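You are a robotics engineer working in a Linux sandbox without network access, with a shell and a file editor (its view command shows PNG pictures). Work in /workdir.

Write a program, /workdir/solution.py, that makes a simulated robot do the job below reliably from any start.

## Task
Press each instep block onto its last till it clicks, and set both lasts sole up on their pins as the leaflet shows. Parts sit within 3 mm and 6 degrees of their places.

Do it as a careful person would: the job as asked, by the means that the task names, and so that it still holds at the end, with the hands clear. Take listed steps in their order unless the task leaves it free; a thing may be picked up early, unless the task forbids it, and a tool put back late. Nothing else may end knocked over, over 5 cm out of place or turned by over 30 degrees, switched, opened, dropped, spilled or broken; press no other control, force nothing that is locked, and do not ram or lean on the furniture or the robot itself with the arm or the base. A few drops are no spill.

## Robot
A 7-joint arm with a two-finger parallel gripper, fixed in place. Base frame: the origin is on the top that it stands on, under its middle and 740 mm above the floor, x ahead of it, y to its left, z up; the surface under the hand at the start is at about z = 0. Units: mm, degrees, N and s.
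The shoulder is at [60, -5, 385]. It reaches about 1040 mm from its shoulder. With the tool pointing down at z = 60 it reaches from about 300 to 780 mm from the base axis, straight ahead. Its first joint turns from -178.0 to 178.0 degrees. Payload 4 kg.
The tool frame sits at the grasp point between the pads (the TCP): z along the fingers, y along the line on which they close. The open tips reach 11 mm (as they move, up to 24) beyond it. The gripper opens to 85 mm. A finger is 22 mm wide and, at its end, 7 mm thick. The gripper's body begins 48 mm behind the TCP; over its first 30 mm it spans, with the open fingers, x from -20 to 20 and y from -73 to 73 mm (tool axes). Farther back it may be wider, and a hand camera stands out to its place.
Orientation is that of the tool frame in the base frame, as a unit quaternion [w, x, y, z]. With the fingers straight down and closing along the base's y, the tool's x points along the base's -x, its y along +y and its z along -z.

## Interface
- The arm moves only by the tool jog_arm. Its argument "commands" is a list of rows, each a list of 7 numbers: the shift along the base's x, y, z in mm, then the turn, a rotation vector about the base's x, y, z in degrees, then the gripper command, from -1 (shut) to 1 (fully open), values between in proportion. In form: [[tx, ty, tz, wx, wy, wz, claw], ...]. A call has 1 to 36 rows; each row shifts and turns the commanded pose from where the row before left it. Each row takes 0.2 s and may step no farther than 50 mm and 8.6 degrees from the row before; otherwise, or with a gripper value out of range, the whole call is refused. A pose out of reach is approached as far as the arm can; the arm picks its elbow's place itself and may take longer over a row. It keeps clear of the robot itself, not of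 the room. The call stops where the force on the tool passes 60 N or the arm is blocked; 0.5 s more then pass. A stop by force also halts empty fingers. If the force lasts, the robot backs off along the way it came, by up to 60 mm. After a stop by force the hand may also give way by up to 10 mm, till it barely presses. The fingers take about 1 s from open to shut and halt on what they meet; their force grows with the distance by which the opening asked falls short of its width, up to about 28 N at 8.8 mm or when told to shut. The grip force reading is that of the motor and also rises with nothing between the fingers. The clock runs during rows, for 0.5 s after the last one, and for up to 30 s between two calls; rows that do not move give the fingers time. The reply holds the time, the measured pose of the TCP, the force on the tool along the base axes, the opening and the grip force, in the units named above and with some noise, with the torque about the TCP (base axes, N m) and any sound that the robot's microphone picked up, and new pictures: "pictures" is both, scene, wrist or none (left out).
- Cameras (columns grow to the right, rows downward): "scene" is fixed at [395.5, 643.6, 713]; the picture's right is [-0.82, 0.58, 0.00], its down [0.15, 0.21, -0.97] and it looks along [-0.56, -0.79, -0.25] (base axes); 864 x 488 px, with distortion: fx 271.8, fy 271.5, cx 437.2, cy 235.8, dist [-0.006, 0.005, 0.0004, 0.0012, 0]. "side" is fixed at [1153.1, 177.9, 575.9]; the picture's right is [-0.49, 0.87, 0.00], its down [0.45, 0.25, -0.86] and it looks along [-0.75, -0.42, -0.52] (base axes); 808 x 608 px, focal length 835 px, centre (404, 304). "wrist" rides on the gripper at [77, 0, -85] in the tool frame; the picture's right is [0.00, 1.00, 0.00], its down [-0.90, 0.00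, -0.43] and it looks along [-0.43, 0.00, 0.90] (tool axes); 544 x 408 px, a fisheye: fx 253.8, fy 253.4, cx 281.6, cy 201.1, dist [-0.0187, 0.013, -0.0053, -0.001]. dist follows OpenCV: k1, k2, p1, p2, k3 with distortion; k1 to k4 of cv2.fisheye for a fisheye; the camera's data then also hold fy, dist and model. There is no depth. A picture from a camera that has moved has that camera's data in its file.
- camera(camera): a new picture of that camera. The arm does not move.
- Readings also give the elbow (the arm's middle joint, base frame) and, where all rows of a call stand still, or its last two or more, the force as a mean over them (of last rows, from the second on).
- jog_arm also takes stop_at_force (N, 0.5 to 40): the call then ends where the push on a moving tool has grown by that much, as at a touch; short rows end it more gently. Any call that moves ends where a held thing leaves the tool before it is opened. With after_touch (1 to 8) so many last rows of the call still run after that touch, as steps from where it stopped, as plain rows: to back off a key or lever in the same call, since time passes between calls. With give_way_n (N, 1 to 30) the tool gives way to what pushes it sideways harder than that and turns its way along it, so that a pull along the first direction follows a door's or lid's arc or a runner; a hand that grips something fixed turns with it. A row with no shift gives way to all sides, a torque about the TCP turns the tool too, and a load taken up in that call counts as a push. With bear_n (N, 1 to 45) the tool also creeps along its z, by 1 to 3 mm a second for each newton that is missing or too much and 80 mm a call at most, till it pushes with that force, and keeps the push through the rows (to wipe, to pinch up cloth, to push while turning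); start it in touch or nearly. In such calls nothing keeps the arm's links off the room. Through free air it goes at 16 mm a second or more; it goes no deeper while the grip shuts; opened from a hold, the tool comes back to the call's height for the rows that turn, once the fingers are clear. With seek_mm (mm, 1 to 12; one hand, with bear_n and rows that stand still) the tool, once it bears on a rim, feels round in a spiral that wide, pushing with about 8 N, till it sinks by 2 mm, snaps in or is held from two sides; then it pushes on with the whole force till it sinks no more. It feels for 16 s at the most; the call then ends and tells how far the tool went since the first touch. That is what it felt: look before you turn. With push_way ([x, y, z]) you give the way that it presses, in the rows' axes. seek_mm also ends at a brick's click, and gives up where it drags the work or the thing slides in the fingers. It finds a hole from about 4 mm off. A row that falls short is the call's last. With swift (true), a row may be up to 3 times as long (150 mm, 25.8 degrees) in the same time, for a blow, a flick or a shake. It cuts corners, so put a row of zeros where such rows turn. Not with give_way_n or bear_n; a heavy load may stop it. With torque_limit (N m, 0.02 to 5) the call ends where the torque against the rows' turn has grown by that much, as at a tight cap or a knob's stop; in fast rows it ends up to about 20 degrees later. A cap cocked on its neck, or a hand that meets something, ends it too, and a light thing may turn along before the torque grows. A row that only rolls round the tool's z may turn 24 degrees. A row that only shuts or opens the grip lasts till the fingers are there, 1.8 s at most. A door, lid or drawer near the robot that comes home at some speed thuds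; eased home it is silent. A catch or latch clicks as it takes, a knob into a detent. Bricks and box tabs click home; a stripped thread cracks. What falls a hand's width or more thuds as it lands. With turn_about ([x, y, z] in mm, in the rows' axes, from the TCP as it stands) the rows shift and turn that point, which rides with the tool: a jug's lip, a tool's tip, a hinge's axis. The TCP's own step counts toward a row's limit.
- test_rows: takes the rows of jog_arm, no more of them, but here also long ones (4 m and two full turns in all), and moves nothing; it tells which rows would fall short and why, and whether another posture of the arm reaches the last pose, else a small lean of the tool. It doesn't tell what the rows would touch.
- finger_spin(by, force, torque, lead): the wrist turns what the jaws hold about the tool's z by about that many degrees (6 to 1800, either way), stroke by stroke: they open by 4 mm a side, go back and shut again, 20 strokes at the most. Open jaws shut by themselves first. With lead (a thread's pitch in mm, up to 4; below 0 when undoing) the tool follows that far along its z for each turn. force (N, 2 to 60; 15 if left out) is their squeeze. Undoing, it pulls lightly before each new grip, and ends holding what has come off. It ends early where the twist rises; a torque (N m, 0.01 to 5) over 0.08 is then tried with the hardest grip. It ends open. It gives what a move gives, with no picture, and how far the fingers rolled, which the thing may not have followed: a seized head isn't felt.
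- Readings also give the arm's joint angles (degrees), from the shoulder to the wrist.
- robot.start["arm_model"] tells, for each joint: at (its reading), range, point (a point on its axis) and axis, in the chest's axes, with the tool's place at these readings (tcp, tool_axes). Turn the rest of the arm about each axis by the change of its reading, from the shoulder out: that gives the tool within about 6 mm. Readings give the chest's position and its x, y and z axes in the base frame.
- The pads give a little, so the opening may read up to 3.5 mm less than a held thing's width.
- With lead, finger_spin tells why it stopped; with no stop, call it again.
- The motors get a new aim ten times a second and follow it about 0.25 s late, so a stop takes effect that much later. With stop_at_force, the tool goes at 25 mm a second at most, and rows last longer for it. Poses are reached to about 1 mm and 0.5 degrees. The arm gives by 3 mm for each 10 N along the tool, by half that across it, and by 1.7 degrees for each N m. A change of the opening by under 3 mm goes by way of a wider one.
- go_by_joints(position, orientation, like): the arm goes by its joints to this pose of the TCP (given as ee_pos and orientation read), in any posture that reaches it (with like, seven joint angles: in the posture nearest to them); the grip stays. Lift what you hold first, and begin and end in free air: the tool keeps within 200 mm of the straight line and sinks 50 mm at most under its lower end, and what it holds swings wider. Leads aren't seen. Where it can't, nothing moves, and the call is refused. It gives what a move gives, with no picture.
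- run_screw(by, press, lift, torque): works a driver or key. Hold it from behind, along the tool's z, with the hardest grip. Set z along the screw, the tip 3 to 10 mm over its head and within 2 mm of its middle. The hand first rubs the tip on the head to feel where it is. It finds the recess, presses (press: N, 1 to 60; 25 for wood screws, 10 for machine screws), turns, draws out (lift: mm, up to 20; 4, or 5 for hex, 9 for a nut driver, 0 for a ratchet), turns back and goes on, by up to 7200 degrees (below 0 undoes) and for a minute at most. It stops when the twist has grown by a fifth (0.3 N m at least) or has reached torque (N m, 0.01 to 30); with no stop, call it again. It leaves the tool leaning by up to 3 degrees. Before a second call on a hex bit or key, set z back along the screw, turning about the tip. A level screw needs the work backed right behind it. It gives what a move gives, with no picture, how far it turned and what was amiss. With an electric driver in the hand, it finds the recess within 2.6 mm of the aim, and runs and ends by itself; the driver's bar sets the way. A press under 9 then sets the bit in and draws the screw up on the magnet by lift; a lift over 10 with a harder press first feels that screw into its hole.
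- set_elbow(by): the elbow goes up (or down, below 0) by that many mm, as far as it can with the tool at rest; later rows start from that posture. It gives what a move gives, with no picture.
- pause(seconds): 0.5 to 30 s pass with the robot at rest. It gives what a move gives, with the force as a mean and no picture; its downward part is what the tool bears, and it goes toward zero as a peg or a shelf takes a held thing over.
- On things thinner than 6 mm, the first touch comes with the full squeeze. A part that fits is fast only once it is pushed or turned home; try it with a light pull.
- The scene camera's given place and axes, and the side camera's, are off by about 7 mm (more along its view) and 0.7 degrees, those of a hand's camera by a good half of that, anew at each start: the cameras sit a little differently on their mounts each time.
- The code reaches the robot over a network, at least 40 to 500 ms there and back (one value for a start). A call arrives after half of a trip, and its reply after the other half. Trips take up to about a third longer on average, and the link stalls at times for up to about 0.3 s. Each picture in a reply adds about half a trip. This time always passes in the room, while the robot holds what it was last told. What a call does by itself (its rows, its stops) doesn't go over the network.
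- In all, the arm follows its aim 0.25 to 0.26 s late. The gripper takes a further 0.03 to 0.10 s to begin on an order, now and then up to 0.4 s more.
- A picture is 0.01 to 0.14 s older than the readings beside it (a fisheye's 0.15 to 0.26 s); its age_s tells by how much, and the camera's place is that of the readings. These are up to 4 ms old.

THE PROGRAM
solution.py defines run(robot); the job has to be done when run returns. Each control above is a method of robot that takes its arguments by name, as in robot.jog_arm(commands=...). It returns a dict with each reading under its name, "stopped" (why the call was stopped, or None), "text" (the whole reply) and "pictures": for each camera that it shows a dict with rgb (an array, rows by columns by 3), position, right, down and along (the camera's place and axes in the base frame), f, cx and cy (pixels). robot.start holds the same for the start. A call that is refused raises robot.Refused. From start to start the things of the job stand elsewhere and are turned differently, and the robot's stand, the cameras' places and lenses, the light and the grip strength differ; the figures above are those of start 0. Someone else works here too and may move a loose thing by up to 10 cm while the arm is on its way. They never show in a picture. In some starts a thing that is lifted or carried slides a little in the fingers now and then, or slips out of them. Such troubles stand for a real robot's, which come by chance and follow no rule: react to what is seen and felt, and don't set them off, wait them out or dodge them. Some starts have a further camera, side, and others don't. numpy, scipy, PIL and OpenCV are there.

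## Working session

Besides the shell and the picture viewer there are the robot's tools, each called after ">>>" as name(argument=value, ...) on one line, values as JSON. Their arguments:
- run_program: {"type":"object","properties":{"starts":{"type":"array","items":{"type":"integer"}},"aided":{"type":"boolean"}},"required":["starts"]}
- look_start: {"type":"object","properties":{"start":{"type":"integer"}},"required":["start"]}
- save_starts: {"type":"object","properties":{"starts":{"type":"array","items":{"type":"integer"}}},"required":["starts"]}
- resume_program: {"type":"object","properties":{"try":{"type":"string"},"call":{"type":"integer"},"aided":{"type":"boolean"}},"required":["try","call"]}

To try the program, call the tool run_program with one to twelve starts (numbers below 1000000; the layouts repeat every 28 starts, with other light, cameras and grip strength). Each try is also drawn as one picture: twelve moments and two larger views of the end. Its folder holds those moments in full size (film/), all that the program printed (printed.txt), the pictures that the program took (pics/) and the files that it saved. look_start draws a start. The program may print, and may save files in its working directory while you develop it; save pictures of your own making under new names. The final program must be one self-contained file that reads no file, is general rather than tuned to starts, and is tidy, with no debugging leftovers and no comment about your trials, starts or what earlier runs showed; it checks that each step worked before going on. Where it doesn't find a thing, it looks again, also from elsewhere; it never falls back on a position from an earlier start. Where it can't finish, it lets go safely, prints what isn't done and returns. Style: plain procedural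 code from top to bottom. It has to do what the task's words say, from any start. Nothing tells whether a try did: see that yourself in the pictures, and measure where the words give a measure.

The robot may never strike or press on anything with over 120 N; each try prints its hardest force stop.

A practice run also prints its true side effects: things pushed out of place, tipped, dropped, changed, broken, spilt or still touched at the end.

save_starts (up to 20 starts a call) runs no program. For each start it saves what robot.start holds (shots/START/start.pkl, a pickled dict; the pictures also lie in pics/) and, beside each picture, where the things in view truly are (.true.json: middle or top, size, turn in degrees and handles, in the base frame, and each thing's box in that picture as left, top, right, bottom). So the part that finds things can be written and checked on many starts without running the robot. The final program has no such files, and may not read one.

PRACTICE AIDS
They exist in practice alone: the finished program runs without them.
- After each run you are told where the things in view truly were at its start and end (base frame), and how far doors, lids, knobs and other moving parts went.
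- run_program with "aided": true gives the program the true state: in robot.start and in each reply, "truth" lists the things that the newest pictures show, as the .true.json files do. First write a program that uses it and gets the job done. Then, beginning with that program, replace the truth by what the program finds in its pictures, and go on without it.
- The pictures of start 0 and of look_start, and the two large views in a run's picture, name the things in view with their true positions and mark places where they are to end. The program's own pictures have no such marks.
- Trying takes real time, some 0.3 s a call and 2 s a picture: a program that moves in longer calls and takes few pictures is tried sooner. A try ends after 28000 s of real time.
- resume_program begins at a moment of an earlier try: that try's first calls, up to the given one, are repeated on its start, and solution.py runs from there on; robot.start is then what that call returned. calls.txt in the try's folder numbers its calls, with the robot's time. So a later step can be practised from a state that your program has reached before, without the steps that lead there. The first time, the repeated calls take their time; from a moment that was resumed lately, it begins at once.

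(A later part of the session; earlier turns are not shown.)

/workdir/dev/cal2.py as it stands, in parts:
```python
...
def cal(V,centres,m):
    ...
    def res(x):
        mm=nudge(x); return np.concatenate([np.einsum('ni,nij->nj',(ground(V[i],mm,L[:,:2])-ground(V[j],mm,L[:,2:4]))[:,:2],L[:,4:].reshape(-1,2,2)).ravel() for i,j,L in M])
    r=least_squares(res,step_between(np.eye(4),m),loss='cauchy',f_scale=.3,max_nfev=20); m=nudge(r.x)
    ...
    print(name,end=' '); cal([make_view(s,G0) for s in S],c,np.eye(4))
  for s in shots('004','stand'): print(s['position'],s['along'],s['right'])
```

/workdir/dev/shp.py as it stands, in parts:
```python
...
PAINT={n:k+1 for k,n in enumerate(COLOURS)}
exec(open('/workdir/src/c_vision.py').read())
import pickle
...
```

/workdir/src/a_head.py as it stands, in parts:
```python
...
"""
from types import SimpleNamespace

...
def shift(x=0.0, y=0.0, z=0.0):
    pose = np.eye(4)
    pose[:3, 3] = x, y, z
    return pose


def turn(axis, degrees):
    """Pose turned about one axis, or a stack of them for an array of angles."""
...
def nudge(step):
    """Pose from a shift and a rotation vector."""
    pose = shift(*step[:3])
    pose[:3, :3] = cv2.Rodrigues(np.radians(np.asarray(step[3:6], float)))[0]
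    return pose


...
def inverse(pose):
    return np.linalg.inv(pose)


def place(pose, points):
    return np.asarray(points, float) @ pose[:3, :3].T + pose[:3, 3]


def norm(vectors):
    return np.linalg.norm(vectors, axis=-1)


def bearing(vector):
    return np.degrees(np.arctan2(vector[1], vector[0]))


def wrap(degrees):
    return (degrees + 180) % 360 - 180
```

View /workdir/v/a.png

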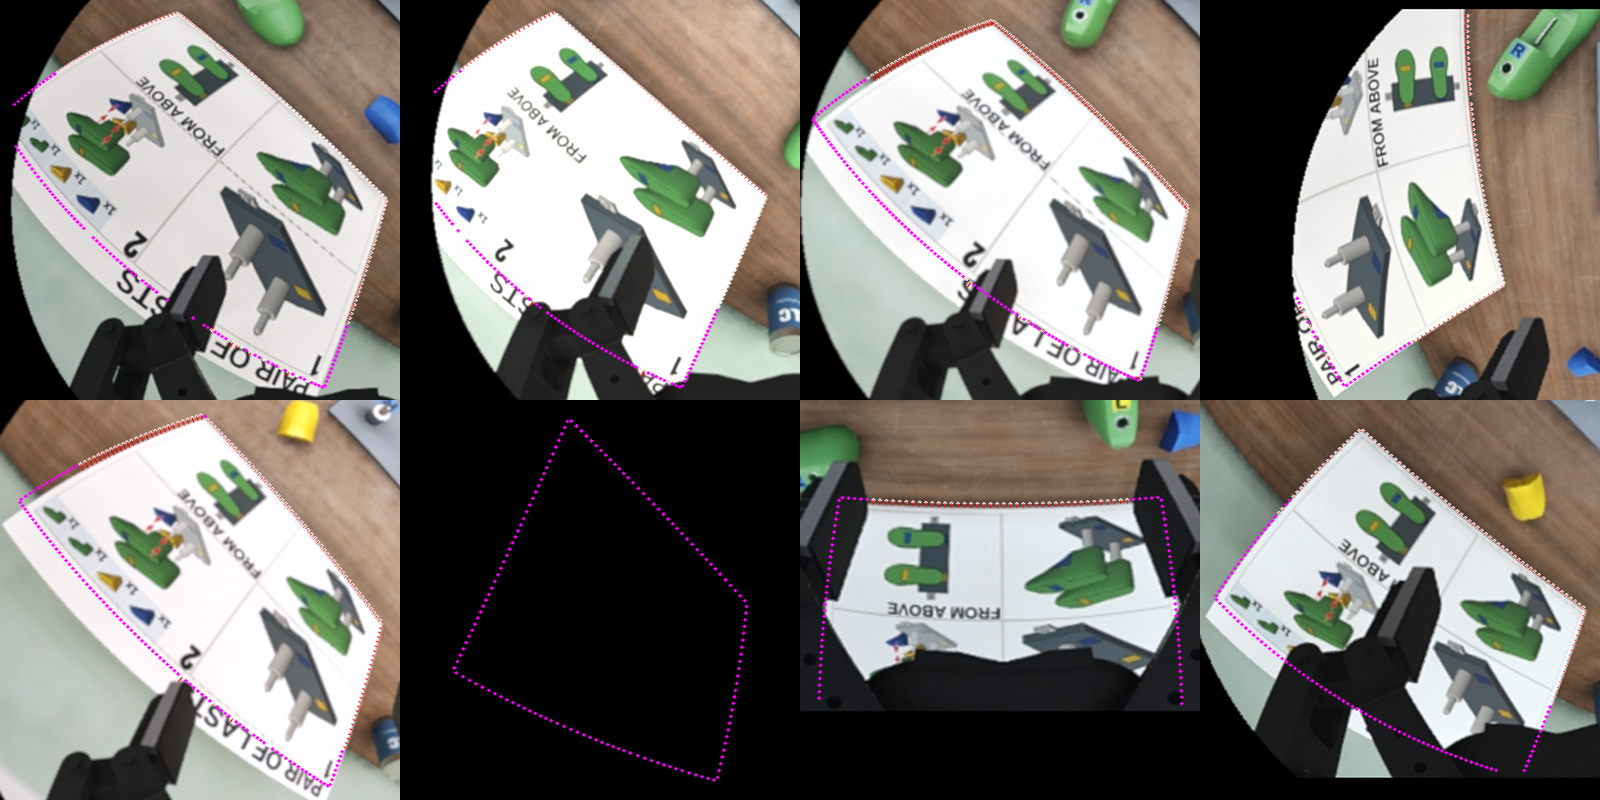

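```bash
cd /workdir; cp src/c_vision.py dev/c_vision_blend.py; sed -i "s#/workdir/src/c_vision.py#/workdir/dev/c_vision_blend.py#" dev/shp.py
cat > src/b_shapes.py <<'E'
# ---------------------------------------------------------------- the things

# Hue, its half range, least and most saturation, least brightness.
COLOURS = {"green": (113, 28, 0.17, 1, 14), "yellow": (53, 15, 0.4, 1, 45), "blue": (216, 18, 0.4, 1, 22),
           "slate": (212, 35, 0.08, 0.4, 25), "white": (0, 181, -1, 0.12, 130), "wood": (24, 12, 0.19, 0.56, 40)}
PAINT = {name: number for number, name in enumerate(["metal", *COLOURS], 1)}
WOOD_TINT = np.array([1.21, 1, 0.84])

# The left last, x to its toe and z up from its sole. Rows: x, bottom, top, middle y, half width, flat top's share.
LAST = np.array([
    [-89.7, 3.2, 62.2, -0.7, 8.9, 0.42], [-86, 1.9, 66.9, -0.6, 16.0, 0.44], [-80, 0.3, 68.7, -0.4, 21.7, 0.47],
    [-70, 0, 68.7, -0.3, 25.6, 0.50], [-56, 0, 68.7, -0.1, 27.4, 0.51], [-38, 0, 68.7, 0.3, 27.8, 0.50],
    [-23, 0, 68.7, 0.9, 28.1, 0.42], [-15, 0, 66.7, 1.3, 28.5, 0.36], [-4, 0, 60.7, 1.5, 29.5, 0.29],
    [9, 0, 54.8, 1.2, 31.6, 0.24], [22, 0.2, 48.4, 0.6, 33.6, 0.22], [34.5, 0.2, 42.1, -0.2, 34.0, 0.21],
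    [49, 0.6, 34.8, -1.0, 32.9, 0.21], [60, 1.7, 31.5, -1.6, 30.3, 0.21], [70, 3.0, 28.1, -2.0, 26.6, 0.21],
    [79, 5.1, 24.5, -2.5, 21.3, 0.22], [87, 7.3, 19.9, -3.2, 12.9, 0.23], [90.2, 8.1, 15.9, -3.5, 5.0, 0.23]])
# Cross-section: share of the height, share of the width there, and what the flat top adds to it.
PROFILE = np.array([[0, 0.07, 0.2, 0.36, 0.53, 0.7, 0.86, 1],
                    [0.92, 1, 1, 0.96, 0.85, 0.66, 0.39, 0],
                    [-0.07, -0.07, 0, 0, 0.11, 0.3, 0.61, 1]])
NOTCH = 6, 11                   # rows of LAST between which the block sits
SEAT = 36.8                     # height of the block's seat
HOLE = -56.1, -0.55, 68.7       # mouth of the left last's hole
# Directions, in a part's own axes, that can point down while it rests; upright comes first.
LAST_RESTS = [(0, 0, -1), (0, 0.97, 0.23), (0, -0.97, 0.23), (0.39, 0, 0.92)]
BLOCK_RESTS = [(0, 0, -1), (-1, 0, 0), (0.14, 0.88, 0.45), (0.14, -0.88, 0.45), (0.44, 0, 0.9)]

# The stand has x the way the toes are to point and y towards its left pin.
PIN = 5.0, 60.0                 # the left pin
COLLAR_TOP, PIN_TOP = 55.5, 82.0


def make_shape(pieces):
    """A shape from convex pieces: (colour, vertices, 0), or for a label 1 or -1 as it faces up or down."""
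    points = np.concatenate([vertices for _, vertices, _ in pieces]).astype(float)
    ends = np.cumsum([len(vertices) for _, vertices, _ in pieces])
    return SimpleNamespace(points=points, middle=(points.min(axis=0) + points.max(axis=0)) / 2,
                           pieces=[(colour, np.arange(end - len(vertices), end))
                                   for (colour, vertices, _), end in zip(pieces, ends)],
                           middles=np.array([vertices.mean(axis=0) for _, vertices, _ in pieces]),
                           facing=np.array([facing for _, _, facing in pieces]))


def loft(colour, rings):
    return [(colour, np.r_[a, b], 0) for a, b in zip(rings, rings[1:])]


def label(colour, x, y, z, length, width, facing):
    corners = [[x + i * length / 2, y + j * width / 2, z] for i in (-1, 1) for j in (-1, 1)]
    return [(colour, np.array(corners), facing)]


def circle(x, y, z, radius):
    return place(shift(x, y, z), turn(Z, np.arange(0, 360, 30))[:, :3, 0] * radius)


def last_ring(row, hand, low=-np.inf, high=np.inf):
    """Cross-section of a last at one row of its table, cut off below low and above high."""
    x, bottom, top, middle, width, flat = row
    z = np.clip(bottom + PROFILE[0] * (top - bottom), low, high)
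    half = width * np.interp((z - bottom) / (top - bottom), PROFILE[0], PROFILE[1] + flat * PROFILE[2])
    return np.c_[np.full(2 * len(z), x), hand * np.r_[middle + half, middle - half], np.r_[z, z]]


def make_pair(name, hand, colour):
    """A last and its block, which share one frame when joined; hand is 1 for left and -1 for right."""
    heel, notch, toe = LAST[:NOTCH[0] + 1], LAST[NOTCH[0]:NOTCH[1] + 1], LAST[NOTCH[1]:]
    body = loft("green", [last_ring(row, hand) for row in heel])
    body += loft("green", [last_ring(row, hand, high=SEAT) for row in notch])
    body += loft("green", [last_ring(row, hand) for row in toe])
    body += label(colour, -33.6, -0.45 * hand, 69.2, 16.5, 16.5, 1) + label(colour, 25, -0.5 * hand, 0, 18.5, 36.6, -1)
    wedge = loft(colour, [last_ring(row, hand, low=SEAT) for row in notch])
    last = SimpleNamespace(name=f"{name} last", colour="green", shape=make_shape(body), rests=LAST_RESTS, pose=None)
    block = SimpleNamespace(name=f"{colour} block", colour=colour, shape=make_shape(wedge), rests=BLOCK_RESTS, pose=None)
    return SimpleNamespace(hand=hand, colour=colour, last=last, block=block, bare=last.shape,
                           whole=make_shape(body + wedge), joined=False, mounted=False)


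def make_stand():
    pieces = loft("slate", [np.array([[x, y, z] for x in (-44.3, 44.3) for z in (0, 12)])
                            for y in np.linspace(-109.5, 109.5, 10)])
    for colour, y in (("yellow", PIN[1]), ("blue", -PIN[1])):
        pieces += label(colour, -28, y, 12.2, 24.8, 26.4, 1)
        pieces += loft("metal", [circle(PIN[0], y, z, 12) for z in (20, COLLAR_TOP)])
        pieces += loft("metal", [circle(PIN[0], y, z, 5) for z in (COLLAR_TOP, PIN_TOP)])
    return make_shape(pieces)


def make_leaflet():
    """The leaflet's board, which leans back along x."""
    edges = np.linspace(-212, 212, 5)
    return make_shape([piece for pair in zip(edges, edges[1:]) for piece in loft(
        "white", [np.array([[-95 + 150 * t, y, 265 * t] for y in pair]) for t in np.linspace(0, 1, 5)])])


def resting(shape, down):
    """Pose of a shape that lies on the bench with the given side down and its middle over the origin."""
    pose = np.eye(4)
    pose[:3, :3] = Rotation.align_vectors([[0, 0, -1]], [down])[0].as_matrix()
    x, y, _ = place(pose, shape.middle)
    return shift(-x, -y, -place(pose, shape.points)[:, Z].min()) @ pose


def middle_of(part):
    return place(part.pose, part.shape.middle)


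STAND, LEAFLET = make_stand(), make_leaflet()


E
cat > src/c_vision.py <<'E'
# ---------------------------------------------------------------- pictures

# Leeway of a fit: shifts along and turns about x, y and z.
LYING_FLAT = np.array([30, 30, 0.05, 0.02, 0.02, 30])
LYING_ANYHOW = np.array([30, 30, 3, 12, 12, 30])
IN_HAND = np.array([6, 1, 6, 2, 8, 3])


def colour_masks(rgb):
    hue, saturation, value = cv2.split(cv2.cvtColor(cv2.GaussianBlur(rgb, (0, 0), 0.7), cv2.COLOR_RGB2HSV))
    return value, {name: (abs(wrap(hue - mid)) < width) & (saturation > low) & (saturation <= high) & (value > dark)
                   for name, (mid, width, low, high, dark) in COLOURS.items()}


def white_balance(picture):
    """Channel gains that give the wooden bench its usual tint."""
    rgb = np.asarray(picture["rgb"], np.float32)
    gains = np.ones(3, np.float32)
    for _ in range(3):
        wood = rgb[colour_masks(rgb * gains)[1]["wood"]] + 1
        if len(wood) > 3000:
            gains = np.float32(WOOD_TINT / np.median(wood / wood[:, 1:2], axis=0))
    return gains


def make_view(picture, gains):
    """A hand-camera picture with its pose, and a mask and a contrast map for each colour of the job."""
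    u, _, vt = np.linalg.svd(np.array([picture["right"], picture["down"], picture["along"]], float).T)
    pose = shift(*picture["position"])
    pose[:3, :3] = u @ vt
    rgb = np.asarray(picture["rgb"], np.float32) * gains
    r, g, b = cv2.split(rgb)
    maps = {"green": np.minimum(g - r, g - b), "yellow": np.minimum(r, g) - b, "blue": b - r,
            "slate": b - r, "white": rgb.min(axis=2)}
    value, masks = colour_masks(rgb)
    return SimpleNamespace(rgb=rgb, pose=pose, maps=maps, masks=masks, value=value,
                           focal=np.array([picture["f"], picture["fy"]]),
                           centre=np.array([picture["cx"], picture["cy"]]), dist=picture["dist"])


def lens_gain(view, angle):
    return 1 + angle ** 2 * np.polyval(view.dist[::-1], angle ** 2)


def project(view, mount, points):
    """Pixels of base-frame points; mount is the camera's offset from its nominal place."""
    camera = view.pose @ mount
    local = (points - camera[:3, 3]) @ camera[:3, :3]
    radius = np.hypot(local[..., 0], local[..., 1]) + 1e-9
    angle = np.minimum(np.arctan2(radius, local[..., 2]), 1.6)
    return view.centre + view.focal * local[..., :2] * (angle * lens_gain(view, angle) / radius)[..., None]


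def at_height(view, mount, pixels, height):
    """Where the rays through pixels meet a level plane; rays that miss it end far away."""
    flat = (np.asarray(pixels, float) - view.centre) / view.focal
    angle = radius = norm(flat)[..., None] + 1e-9
    for _ in range(5):
        angle = radius / lens_gain(view, angle)
    camera = view.pose @ mount
    rays = np.concatenate([flat / radius * np.sin(angle), np.cos(angle)], axis=-1) @ camera[:3, :3].T
    return camera[:3, 3] + rays * (height - camera[Z, 3]) / np.minimum(rays[..., Z:], -0.01)


def sample(image, pixels):
    pixels = pixels.astype(np.float32)
    return cv2.remap(np.asarray(image, np.float32), pixels[..., 0], pixels[..., 1], cv2.INTER_LINEAR)


def draw_shape(view, mount, shape, pose):
    """Paint a shape's convex pieces from far to near, each with its colour's number, and list their hulls."""
    pixels = project(view, mount, place(pose, shape.points))
    sight = place(inverse(pose), (view.pose @ mount)[:3, 3]) - shape.middles
    distance = norm(sight)
    is_label = shape.facing != 0
    canvas, hulls = np.zeros(view.value.shape, np.uint8), {}
    for k in np.argsort(1e4 * is_label - distance):
        if is_label[k] and sight[k, Z] * shape.facing[k] < 0.2 * distance[k]:
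            continue
        colour, index = shape.pieces[k]
        hull = index[cv2.convexHull(pixels[index].astype(np.float32), returnPoints=False)[:, 0]]
        cv2.fillConvexPoly(canvas, np.round(pixels[hull] * 16).astype(np.int32), PAINT[colour], shift=4)
        hulls.setdefault(colour, []).append(hull)
    return canvas, hulls, pixels


def outline(view, mount, shape, pose):
    """For each colour, points of the shape on that colour's visible outline, their pixels and their normals."""
    canvas, hulls, pixels = draw_shape(view, mount, shape, pose)
    for colour in sorted(hulls.keys() & view.maps.keys()):
        first = np.concatenate(hulls[colour])
        second = np.concatenate([np.roll(hull, -1) for hull in hulls[colour]])
        side = pixels[second] - pixels[first]
        count = np.clip(np.round(norm(side) / 4), 1, 30).astype(int) * (norm(side) > 0.7)
        if not count.any():
            continue
        edge = np.repeat(np.arange(len(first)), count)
        share = np.concatenate([(np.arange(n) + 0.5) / n for n in count if n])[:, None]
        points = shape.points[first[edge]] * (1 - share) + shape.points[second[edge]] * share
        at = project(view, mount, place(pose, points))
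        normal = side[edge][:, ::-1] * [1, -1] / norm(side[edge])[:, None]
        inside, outside = sample(canvas == PAINT[colour], np.array([at - 2 * normal, at + 1.6 * normal]))
        keep = (inside > 0.5) & (outside < 0.3) & (at > 4).all(axis=1) & (at < np.flip(canvas.shape) - 5).all(axis=1)
        if keep.any():
            yield colour, points[keep], at[keep], normal[keep]


def find_edges(view, colour, at, normal, reach):
    """Offset along each normal to the nearest place where the colour ends, and whether there is one."""
    steps = np.arange(-reach - 3, reach + 3.1, 0.5)
    line = at[:, None] + normal[:, None] * steps[:, None]
    level, inside, bright = (sample(image, line) for image in (view.maps[colour], view.masks[colour], view.value))
    drop = (level[:, 4:-8] + level[:, 5:-7] - level[:, 7:-5] - level[:, 8:-4]) / 2
    ends = (inside[:, :-12] + inside[:, 2:-10] > 0.9) & (inside[:, 12:] < 0.5) & (drop > 4)
    ends &= bright[:, 12:] > np.maximum(0.3 * bright[:, :-12], 25)     # not a finger or a printed letter
    ends[:, 1:-1] &= (drop[:, 1:-1] >= drop[:, :-2]) & (drop[:, 1:-1] > drop[:, 2:])
    ends[:, [0, -1]] = False
    merit = np.where(ends, drop / (1 + 3 * (steps[6:-6] / reach) ** 2), 0)
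    best = np.clip(merit.argmax(axis=1), 1, merit.shape[1] - 2)
    rows = np.arange(len(at))
    before, peak, after = (drop[rows, best + k] for k in (-1, 0, 1))
    return steps[6:-6][best] + 0.25 * (after - before) / np.maximum(2 * peak - before - after, 1e-3), ends[rows, best]


def solve(errors, step, leeway, scale):
    """One round of robust least squares from step; leeway says how far from zero each unknown may be."""
    base = errors(step)
    slopes = np.array([(errors(step + 0.01 * unit) - base) / 0.01 for unit in np.eye(len(step))])
    change = np.zeros(len(step))
    for spread in scale * np.array([6, 3, 2, 1, 1, 1]):
        weighted = slopes / (1 + ((base + change @ slopes) / spread) ** 2)
        change = -np.linalg.solve(weighted @ slopes.T + np.diag(leeway ** -2.0), weighted @ base + step / leeway ** 2)
    return step + change


def fit(views, mount, shape, pose, leeway, reaches=(9, 5, 3, 2), axes=np.eye(4)):
    """Move a shape till its outline lies on the pictures' edges; gives the pose and the share that does."""
    pivot = axes.copy()
    pivot[:3, 3] = place(pose, shape.middle)
    local = inverse(pivot) @ pose

    def errors(step):
        moved = pivot @ nudge(step) @ local
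        return np.concatenate([((project(view, mount, place(moved, points)) - edge) * normal).sum(axis=1)
                               for view, points, edge, normal in matches])

    step = np.zeros(6)
    for reach in reaches:
        matches, total = [], 0
        for view in views:
            for colour, points, at, normal in outline(view, mount, shape, pivot @ nudge(step) @ local):
                offset, found = find_edges(view, colour, at, normal, reach)
                matches.append((view, points[found], (at + normal * offset[:, None])[found], normal[found]))
                total += len(at)
        if sum(len(match[1]) for match in matches) < 10:
            return pose, 0.0
        step = solve(errors, step, leeway, reach / 5)
    return pivot @ nudge(step) @ local, (abs(errors(step)) < 0.9).sum() / total


def centroid(mask):
    moments = cv2.moments(mask, binaryImage=True)
    return np.array([moments["m10"], moments["m01"]]) / max(moments["m00"], 1), moments["m00"]


def detect(view, mount, shape, rests, mask):
    """All (support, pose) at which the shape may lie on the bench, one for each fitting blob of the mask."""
    mask = cv2.morphologyEx(mask.astype(np.uint8), cv2.MORPH_OPEN, np.ones((3, 3)))
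    count, blobs = cv2.connectedComponents(cv2.morphologyEx(mask, cv2.MORPH_CLOSE, np.ones((5, 5))))
    found = []
    for number in range(1, count):
        blob = (blobs == number).astype(np.uint8)
        centre, area = centroid(blob)
        if area < 90 or norm(at_height(view, mount, centre, 20) - view.pose[:3, 3]) > 900:
            continue
        guesses = [guess for down in rests for guess in guess_poses(view, mount, shape, down, blob)]
        fits = [fit([view], mount, shape, pose, LYING_FLAT if pose[Z, Z] > 0.99 else LYING_ANYHOW)
                for overlap, pose in sorted(guesses, key=lambda guess: -guess[0])[:4] if overlap > 0.45]
        if fits:
            found.append(max(((support, pose) for pose, support in fits), key=lambda item: item[0]))
    return sorted(found, key=lambda item: -item[0])


def guess_poses(view, mount, shape, down, blob):
    """Centre the shape on a blob at every turn; gives (overlap, pose) for the turns that beat their neighbours."""
    centre, area = centroid(blob)
    rest = resting(shape, down)
    height = place(rest, shape.points.mean(axis=0))[Z] * 0.8
    spot = at_height(view, mount, centre, height)
    guesses = []
    for yaw in range(0, 360, 15):
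        pose = shift(*spot[:2]) @ turn(Z, yaw) @ rest
        canvas = draw_shape(view, mount, shape, pose)[0]
        drawn, size = centroid(canvas)
        if not 0.3 < area / max(size, 1) < 2.5:
            return []
        moved = cv2.warpAffine(canvas, np.c_[np.eye(2), centre - drawn], blob.shape[::-1], flags=cv2.INTER_NEAREST)
        common = np.count_nonzero(moved * blob)
        guesses.append((common / (area + size - common), shift(*(spot - at_height(view, mount, drawn, height))) @ pose))
    return [guess for k, guess in enumerate(guesses) if guess[0] >= max(guesses[k - 1][0], guesses[k - 23][0])]


def wood_grain(view, mount, points):
    """The bench's grain at a grid of points, and where a patch of it can be used."""
    pixels = project(view, mount, points)
    shade = sample(np.log(view.rgb.sum(axis=2) + 10), pixels)
    usable = sample(cv2.blur(view.masks["wood"].astype(np.float32), (5, 5)), pixels) > 0.7
    usable &= norm(points - view.pose[:3, 3]) < 1.9 * view.pose[Z, 3]
    return (cv2.GaussianBlur(shade, (0, 0), 1) - cv2.GaussianBlur(shade, (0, 0), 5),
            cv2.erode(usable.astype(np.uint8), np.ones((41, 41)), borderValue=0))


def match_patch(first, second, row, column, reach, half=14):
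    """How far a patch of one grain picture lies off in another, and how sharply each way; or None."""
    wide = half + reach
    if min(row, column) < wide or max(row, column) + wide >= len(first):
        return None
    scores = cv2.matchTemplate(second[row - wide:row + wide + 1, column - wide:column + wide + 1],
                               first[row - half:row + half + 1, column - half:column + half + 1], cv2.TM_CCOEFF_NORMED)
    _, best, _, (u, v) = cv2.minMaxLoc(scores)
    if best < 0.6 or min(u, v) == 0 or max(u, v) == 2 * reach:
        return None
    near = scores[v - 1:v + 2, u - 1:u + 2]
    twist = (near[0, 2] + near[2, 0] - near[0, 0] - near[2, 2]) / 4
    curve = np.array([[2 * best - near[1, 0] - near[1, 2], twist], [twist, 2 * best - near[0, 1] - near[2, 1]]])
    if np.linalg.eigvalsh(curve)[0] < 0.003:
        return None
    fraction = np.linalg.solve(curve, [near[1, 2] - near[1, 0], near[2, 1] - near[0, 1]]) / 2
    return np.array([u, v]) - reach + fraction, np.linalg.cholesky(10 * curve)


def calibrate(views, centre):
    """The camera's offset from its nominal place at which the wood's grain coincides in all views."""
    span = np.arange(-220.0, 220)
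    points = np.dstack([*np.meshgrid(span + centre[X], span + centre[Y]), np.zeros((len(span), len(span)))])

    def errors(step):
        return np.concatenate([np.einsum("ni,nij->nj", (at_height(a, nudge(step), here, 0)
                                                        - at_height(b, nudge(step), there, 0))[:, :2], sharp).ravel()
                               for a, b, here, there, sharp in matches])

    step = np.zeros(6)
    for reach in (18, 5, 3):
        mount, matches = nudge(step), []
        grains = [(view, *wood_grain(view, mount, points)) for view in views]
        for (a, first, usable_a), (b, second, usable_b) in combinations(grains, 2):
            patches = [(points[row, column], match_patch(first, second, row, column, reach))
                       for row, column in 20 * np.argwhere((usable_a & usable_b)[::20, ::20])]
            patches = [(point, point + [*match[0], 0], match[1]) for point, match in patches if match]
            if patches:
                here, there, sharp = map(np.array, zip(*patches))
                matches.append((a, b, project(a, mount, here), project(b, mount, there), sharp))
        if sum(len(match[2]) for match in matches) < 60:
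            return None
        step = solve(errors, step, np.array([10, 10, 10, 1, 1, 1.0]), 0.3)
    return nudge(step)


E
sed -i 's/^from types import SimpleNamespace/from itertools import combinations, product\nfrom types import SimpleNamespace/; /from scipy.optimize/d' src/a_head.py; sed -i '1a from scipy.optimize import least_squares' dev/shp.py
cat > dev/env.py <<'E'
import pickle,json,glob,time,sys
for f in sorted(glob.glob('/workdir/src/[a-z]_*.py')): exec(compile(open(f).read(),f,'exec'))
np.set_printoptions(precision=2,suppress=True,linewidth=170)
def overlay(view,mount,items,size=400,reach=3,zoom=True):
    O=[o for shape,pose in items for o in outline(view,mount,shape,pose)]; A=np.concatenate([o[2] for o in O]) if O and zoom else np.array([[12,204.],[532,204]])
    c=(A.min(0)+A.max(0))/2; h=(A.max(0)-A.min(0)).max()/2+12; k=size/2/h
    M=np.array([[k,0,size/2-k*c[0]],[0,k,size/2-k*c[1]]]); im=cv2.warpAffine(view.rgb,M,(size,size),flags=cv2.INTER_CUBIC).clip(0,255).astype(np.uint8)
    for col,bl,at,n in O:
        off,ok=find_edges(view,col,at,n,reach)
        for a,nn,o,g in zip(at,n,off,ok):
            p=np.round((a*k+M[:,2])*8).astype(int); cv2.circle(im,tuple(p),8,(255,255,255) if g else (255,0,255),-1,cv2.LINE_AA,3)
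            if g: cv2.line(im,tuple(p),tuple(np.round(((a+nn*o)*k+M[:,2])*8).astype(int)),(255,0,0),1,cv2.LINE_AA,3)
    return im
def sheet(ims,cols=4,out='/workdir/v/a.png'):
    ims=list(ims)+[ims[0]*0]*(-len(ims)%cols)
    cv2.imwrite(out,np.vstack([np.hstack(ims[i:i+cols]) for i in range(0,len(ims),cols)])[...,::-1])
def start(k): return pickle.load(open(f'/workdir/shots/{k%28}/start.pkl','rb'))
def truth(k): return {t['name']:t for f in glob.glob(f'/workdir/shots/{k%28}/pics/*.true.json') for t in json.load(open(f))['things']}
I4=np.eye(4)
E
cd dev; cat > t1.py <<'E'
exec(open('/workdir/dev/env.py').read())
P=[make_pair('left',1,'yellow'),make_pair('right',-1,'blue')]
for k in range(28):
    s=start(k)['pictures']['wrist']; v=make_view(s,white_balance(s)); T=truth(k); t0=time.time(); out=f'{k:2d}'
    F=detect(v,I4,STAND,LAST_RESTS[:1],v.masks['slate']|v.masks['yellow']|v.masks['blue'])
    out+=' stand '+' '.join('%.2f(%.0f %.0f %.0f)'%(a,*p[:2,3],bearing(p[:,0])) for a,p in F[:2])
    if F and F[0][0]>.4:
        Si=inverse(F[0][1])
        for n,t in T.items():
            if 'leaf' in n or 'tin' in n: out+=' %s %.0f %.0f %.0f'%(n[-3:],*place(Si,t['centre'])[:2],wrap(t['yaw']+90-bearing(F[0][1][:,0])))
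        out+=' rob %.0f %.0f'%tuple(place(Si,[60,0,0])[:2])
    for p in P:
        for part,n in ((p.last,p.last.name),(p.block,p.colour+' instep block')):
            F=detect(v,I4,part.shape,part.rests[:1],v.masks[part.colour]|v.masks[p.colour])
            out+=' |'+' '.join('%.2f:%.0f'%(a,norm(place(q,part.shape.middle)-T[n]['centre'])) for a,q in F[:2])
    print(out,'%.1fs'%(time.time()-t0))
E
python3 t1.py
```

```text
 0 stand 0.93(353 -249 -90) 0.00(576 -699 45) rob -248 -293 |0.96:5 0.39:290 |1.00:3 |0.66:591 0.32:462 |1.00:5 0.58:395 1.2s
 1 stand 0.91(356 74 -45) 0.16(746 -147 105) let 329 -47 1 rob -158 -261 |0.94:1 0.78:405 |0.53:543 |0.97:3 0.66:402 |1.00:2 0.46:399 1.8s
 2 stand 0.46(331 -21 -45) let 326 0 1 tin 347 386 12 rob -207 -177 |0.97:2 0.92:430 | |0.70:2 0.54:427 |1.00:2 0.36:399 1.7s
 3 stand 0.85(356 -201 -90) 0.15(784 -621 30) rob -198 -297 |0.86:3 0.28:304 | |0.71:505 0.25:356 |0.70:6 0.53:384 1.1s
 4 stand 0.86(455 -109 45) rob -206 354 |0.90:5 0.64:477 |0.91:11 |0.94:10 0.58:469 |0.96:7 1.4s
 5 stand 0.55(330 35 -45) let 325 -2 0 tin 335 398 12 rob -166 -216 |0.76:10 0.34:407 | |0.53:410 0.37:20 |0.97:10 1.4s
 6 stand 0.93(460 -252 -90) 0.35(593 -817 51) let 324 -48 -2 rob -254 -399 |1.00:553 0.96:7 | |0.69:559 0.34:380 |1.00:7 0.58:556 1.6s
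 7 stand 0.67(455 -153 -89) 0.34(652 -662 58) let 307 3 2 rob -158 -393 |0.88:5 0.64:393 | |0.94:3 0.52:387 |1.00:0 0.50:262 1.7s
 8 stand 0.65(455 -205 -90) 0.18(930 -649 -149) rob -204 -395 |0.83:8 0.41:338 |1.00:7 |0.60:603 0.38:587 |0.71:10 0.53:478 1.2s
 9 stand 0.69(356 -250 -90) let 321 30 1 rob -249 -296 |0.53:359 0.12:485 |1.00:2 0.33:677 |0.93:1 0.14:343 |0.89:3 1.1s
10 stand  |0.68:8 0.61:510 | |0.98:2 0.40:497 |0.97:5 0.63:336 1.5s
11 stand  |0.49:274 0.27:360 |1.00:7 |0.98:8 0.39:353 | 1.1s
12 stand 0.00(377 27 135) |0.89:7 0.23:365 |1.00:7 |0.57:551 0.24:382 |0.87:5 0.43:243 1.5s
13 stand 0.69(428 67 -44) let 329 -1 -1 rob -218 -304 |0.92:7 0.62:221 |0.94:7 |0.92:8 0.68:211 |1.00:12 1.5s
14 stand 0.54(248 462 -45) let 319 22 2 rob 194 -460 |0.65:7 0.55:298 | |0.78:1 0.58:294 |0.79:7 0.42:260 1.3s
15 stand 0.93(246 405 -0) rob -186 -405 |0.71:3 0.70:329 | |0.78:7 0.57:327 | 0.8s
16 stand 0.94(425 135 -45) rob -161 -354 |0.97:11 0.53:333 |0.37:17 |0.93:11 0.62:309 |0.50:418 1.1s
17 stand 0.72(253 304 0) 0.00(40 43 -165) let 311 92 -0 rob -195 -302 |0.96:2 0.49:380 |1.00:16 |0.67:11 0.48:374 |0.93:4 1.5s
18 stand 0.94(426 72 -45) 0.13(790 -145 -78) let 316 -61 2 rob -207 -310 |0.93:5 0.70:401 | |1.00:3 0.55:390 |0.96:6 0.48:375 1.9s
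19 stand 0.96(452 -200 -90) 0.16(887 -613 38) rob -199 -392 |0.89:3 0.88:262 | |0.96:4 0.59:255 |0.62:311 1.4s
20 stand 0.41(494 257 89) rob -262 431 |0.88:398 0.85:9 |0.68:6 |0.90:6 0.69:393 | 1.0s
21 stand 0.84(537 182 -45) 0.16(1151 230 105) let 327 -18 1 rob -206 -467 |0.98:458 0.86:6 |0.97:3 |0.98:3 0.70:466 |1.00:7 2.4s
22 stand 0.35(342 -13 -45) 0.27(618 -713 135) |0.97:6 0.28:694 |0.38:658 |0.62:463 0.29:440 |1.00:7 0.45:902 1.8s
23 stand 0.74(254 308 -0) 0.00(666 731 -75) rob -193 -309 |0.96:6 0.84:450 |0.92:4 |0.90:3 0.59:453 |1.00:7 0.55:489 1.3s
24 stand 0.69(392 38 -45) let 334 -2 -0 rob -209 -260 |0.90:3 0.67:368 | |0.90:2 0.72:365 |0.85:5 1.1s
25 stand  |0.64:3 0.29:466 | |0.54:394 0.31:370 | 0.7s
26 stand 0.96(456 -197 -91) 0.23(911 -651 34) rob -194 -398 |0.95:2 0.44:290 | |0.65:377 0.42:531 |0.91:1 0.52:323 1.5s
27 stand  |0.62:424 0.47:382 | |0.92:7 0.51:533 | 0.8s
```

```bash
cd /workdir/dev; cat > t2.py <<'E'
exec(open('/workdir/dev/env.py').read())
ims=[];ims2=[]
for k,(u,w) in {10:(270,60),12:(365,60),25:(115,60),22:(350,40),2:(320,40),20:(445,120),5:(385,45),14:(370,45)}.items():
    s=start(k)['pictures']['wrist']; g=white_balance(s); v=make_view(s,g); M=np.array([[1.25,0,100-1.25*u],[0,1.25,100-1.25*w]])
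    ims.append(cv2.warpAffine(v.rgb,M,(200,200),flags=cv2.INTER_CUBIC).clip(0,255).astype(np.uint8))
    m=np.zeros_like(v.rgb)
    for c,col in (('wood',(120,70,30)),('white',(255,255,255)),('slate',(100,120,140)),('green',(0,200,0)),('yellow',(255,255,0)),('blue',(0,0,255))): m[v.masks[c]]=col
    ims2.append(cv2.warpAffine(m,M,(200,200),flags=cv2.INTER_NEAREST).astype(np.uint8)); print(k,g,v.rgb[w,u])
sheet(ims+ims2,cols=8)
E
python3 t2.py
```

```text
10 [1.07 1.   0.97] [175.88 185.   186.37]
12 [1.   1.   1.06] [170.64 176.   187.86]
25 [1.11 1.   0.92] [184.58 191.   193.55]
22 [0.94 1.   1.04] [117.77 129.   140.16]
2 [1. 1. 1.] [110.98 120.   126.58]
20 [1.06 1.   0.98] [133.06 138.   145.43]
5 [0.99 1.   1.02] [148.95 158.   168.  ]
14 [0.93 1.   1.06] [132.72 142.   153.47]
```

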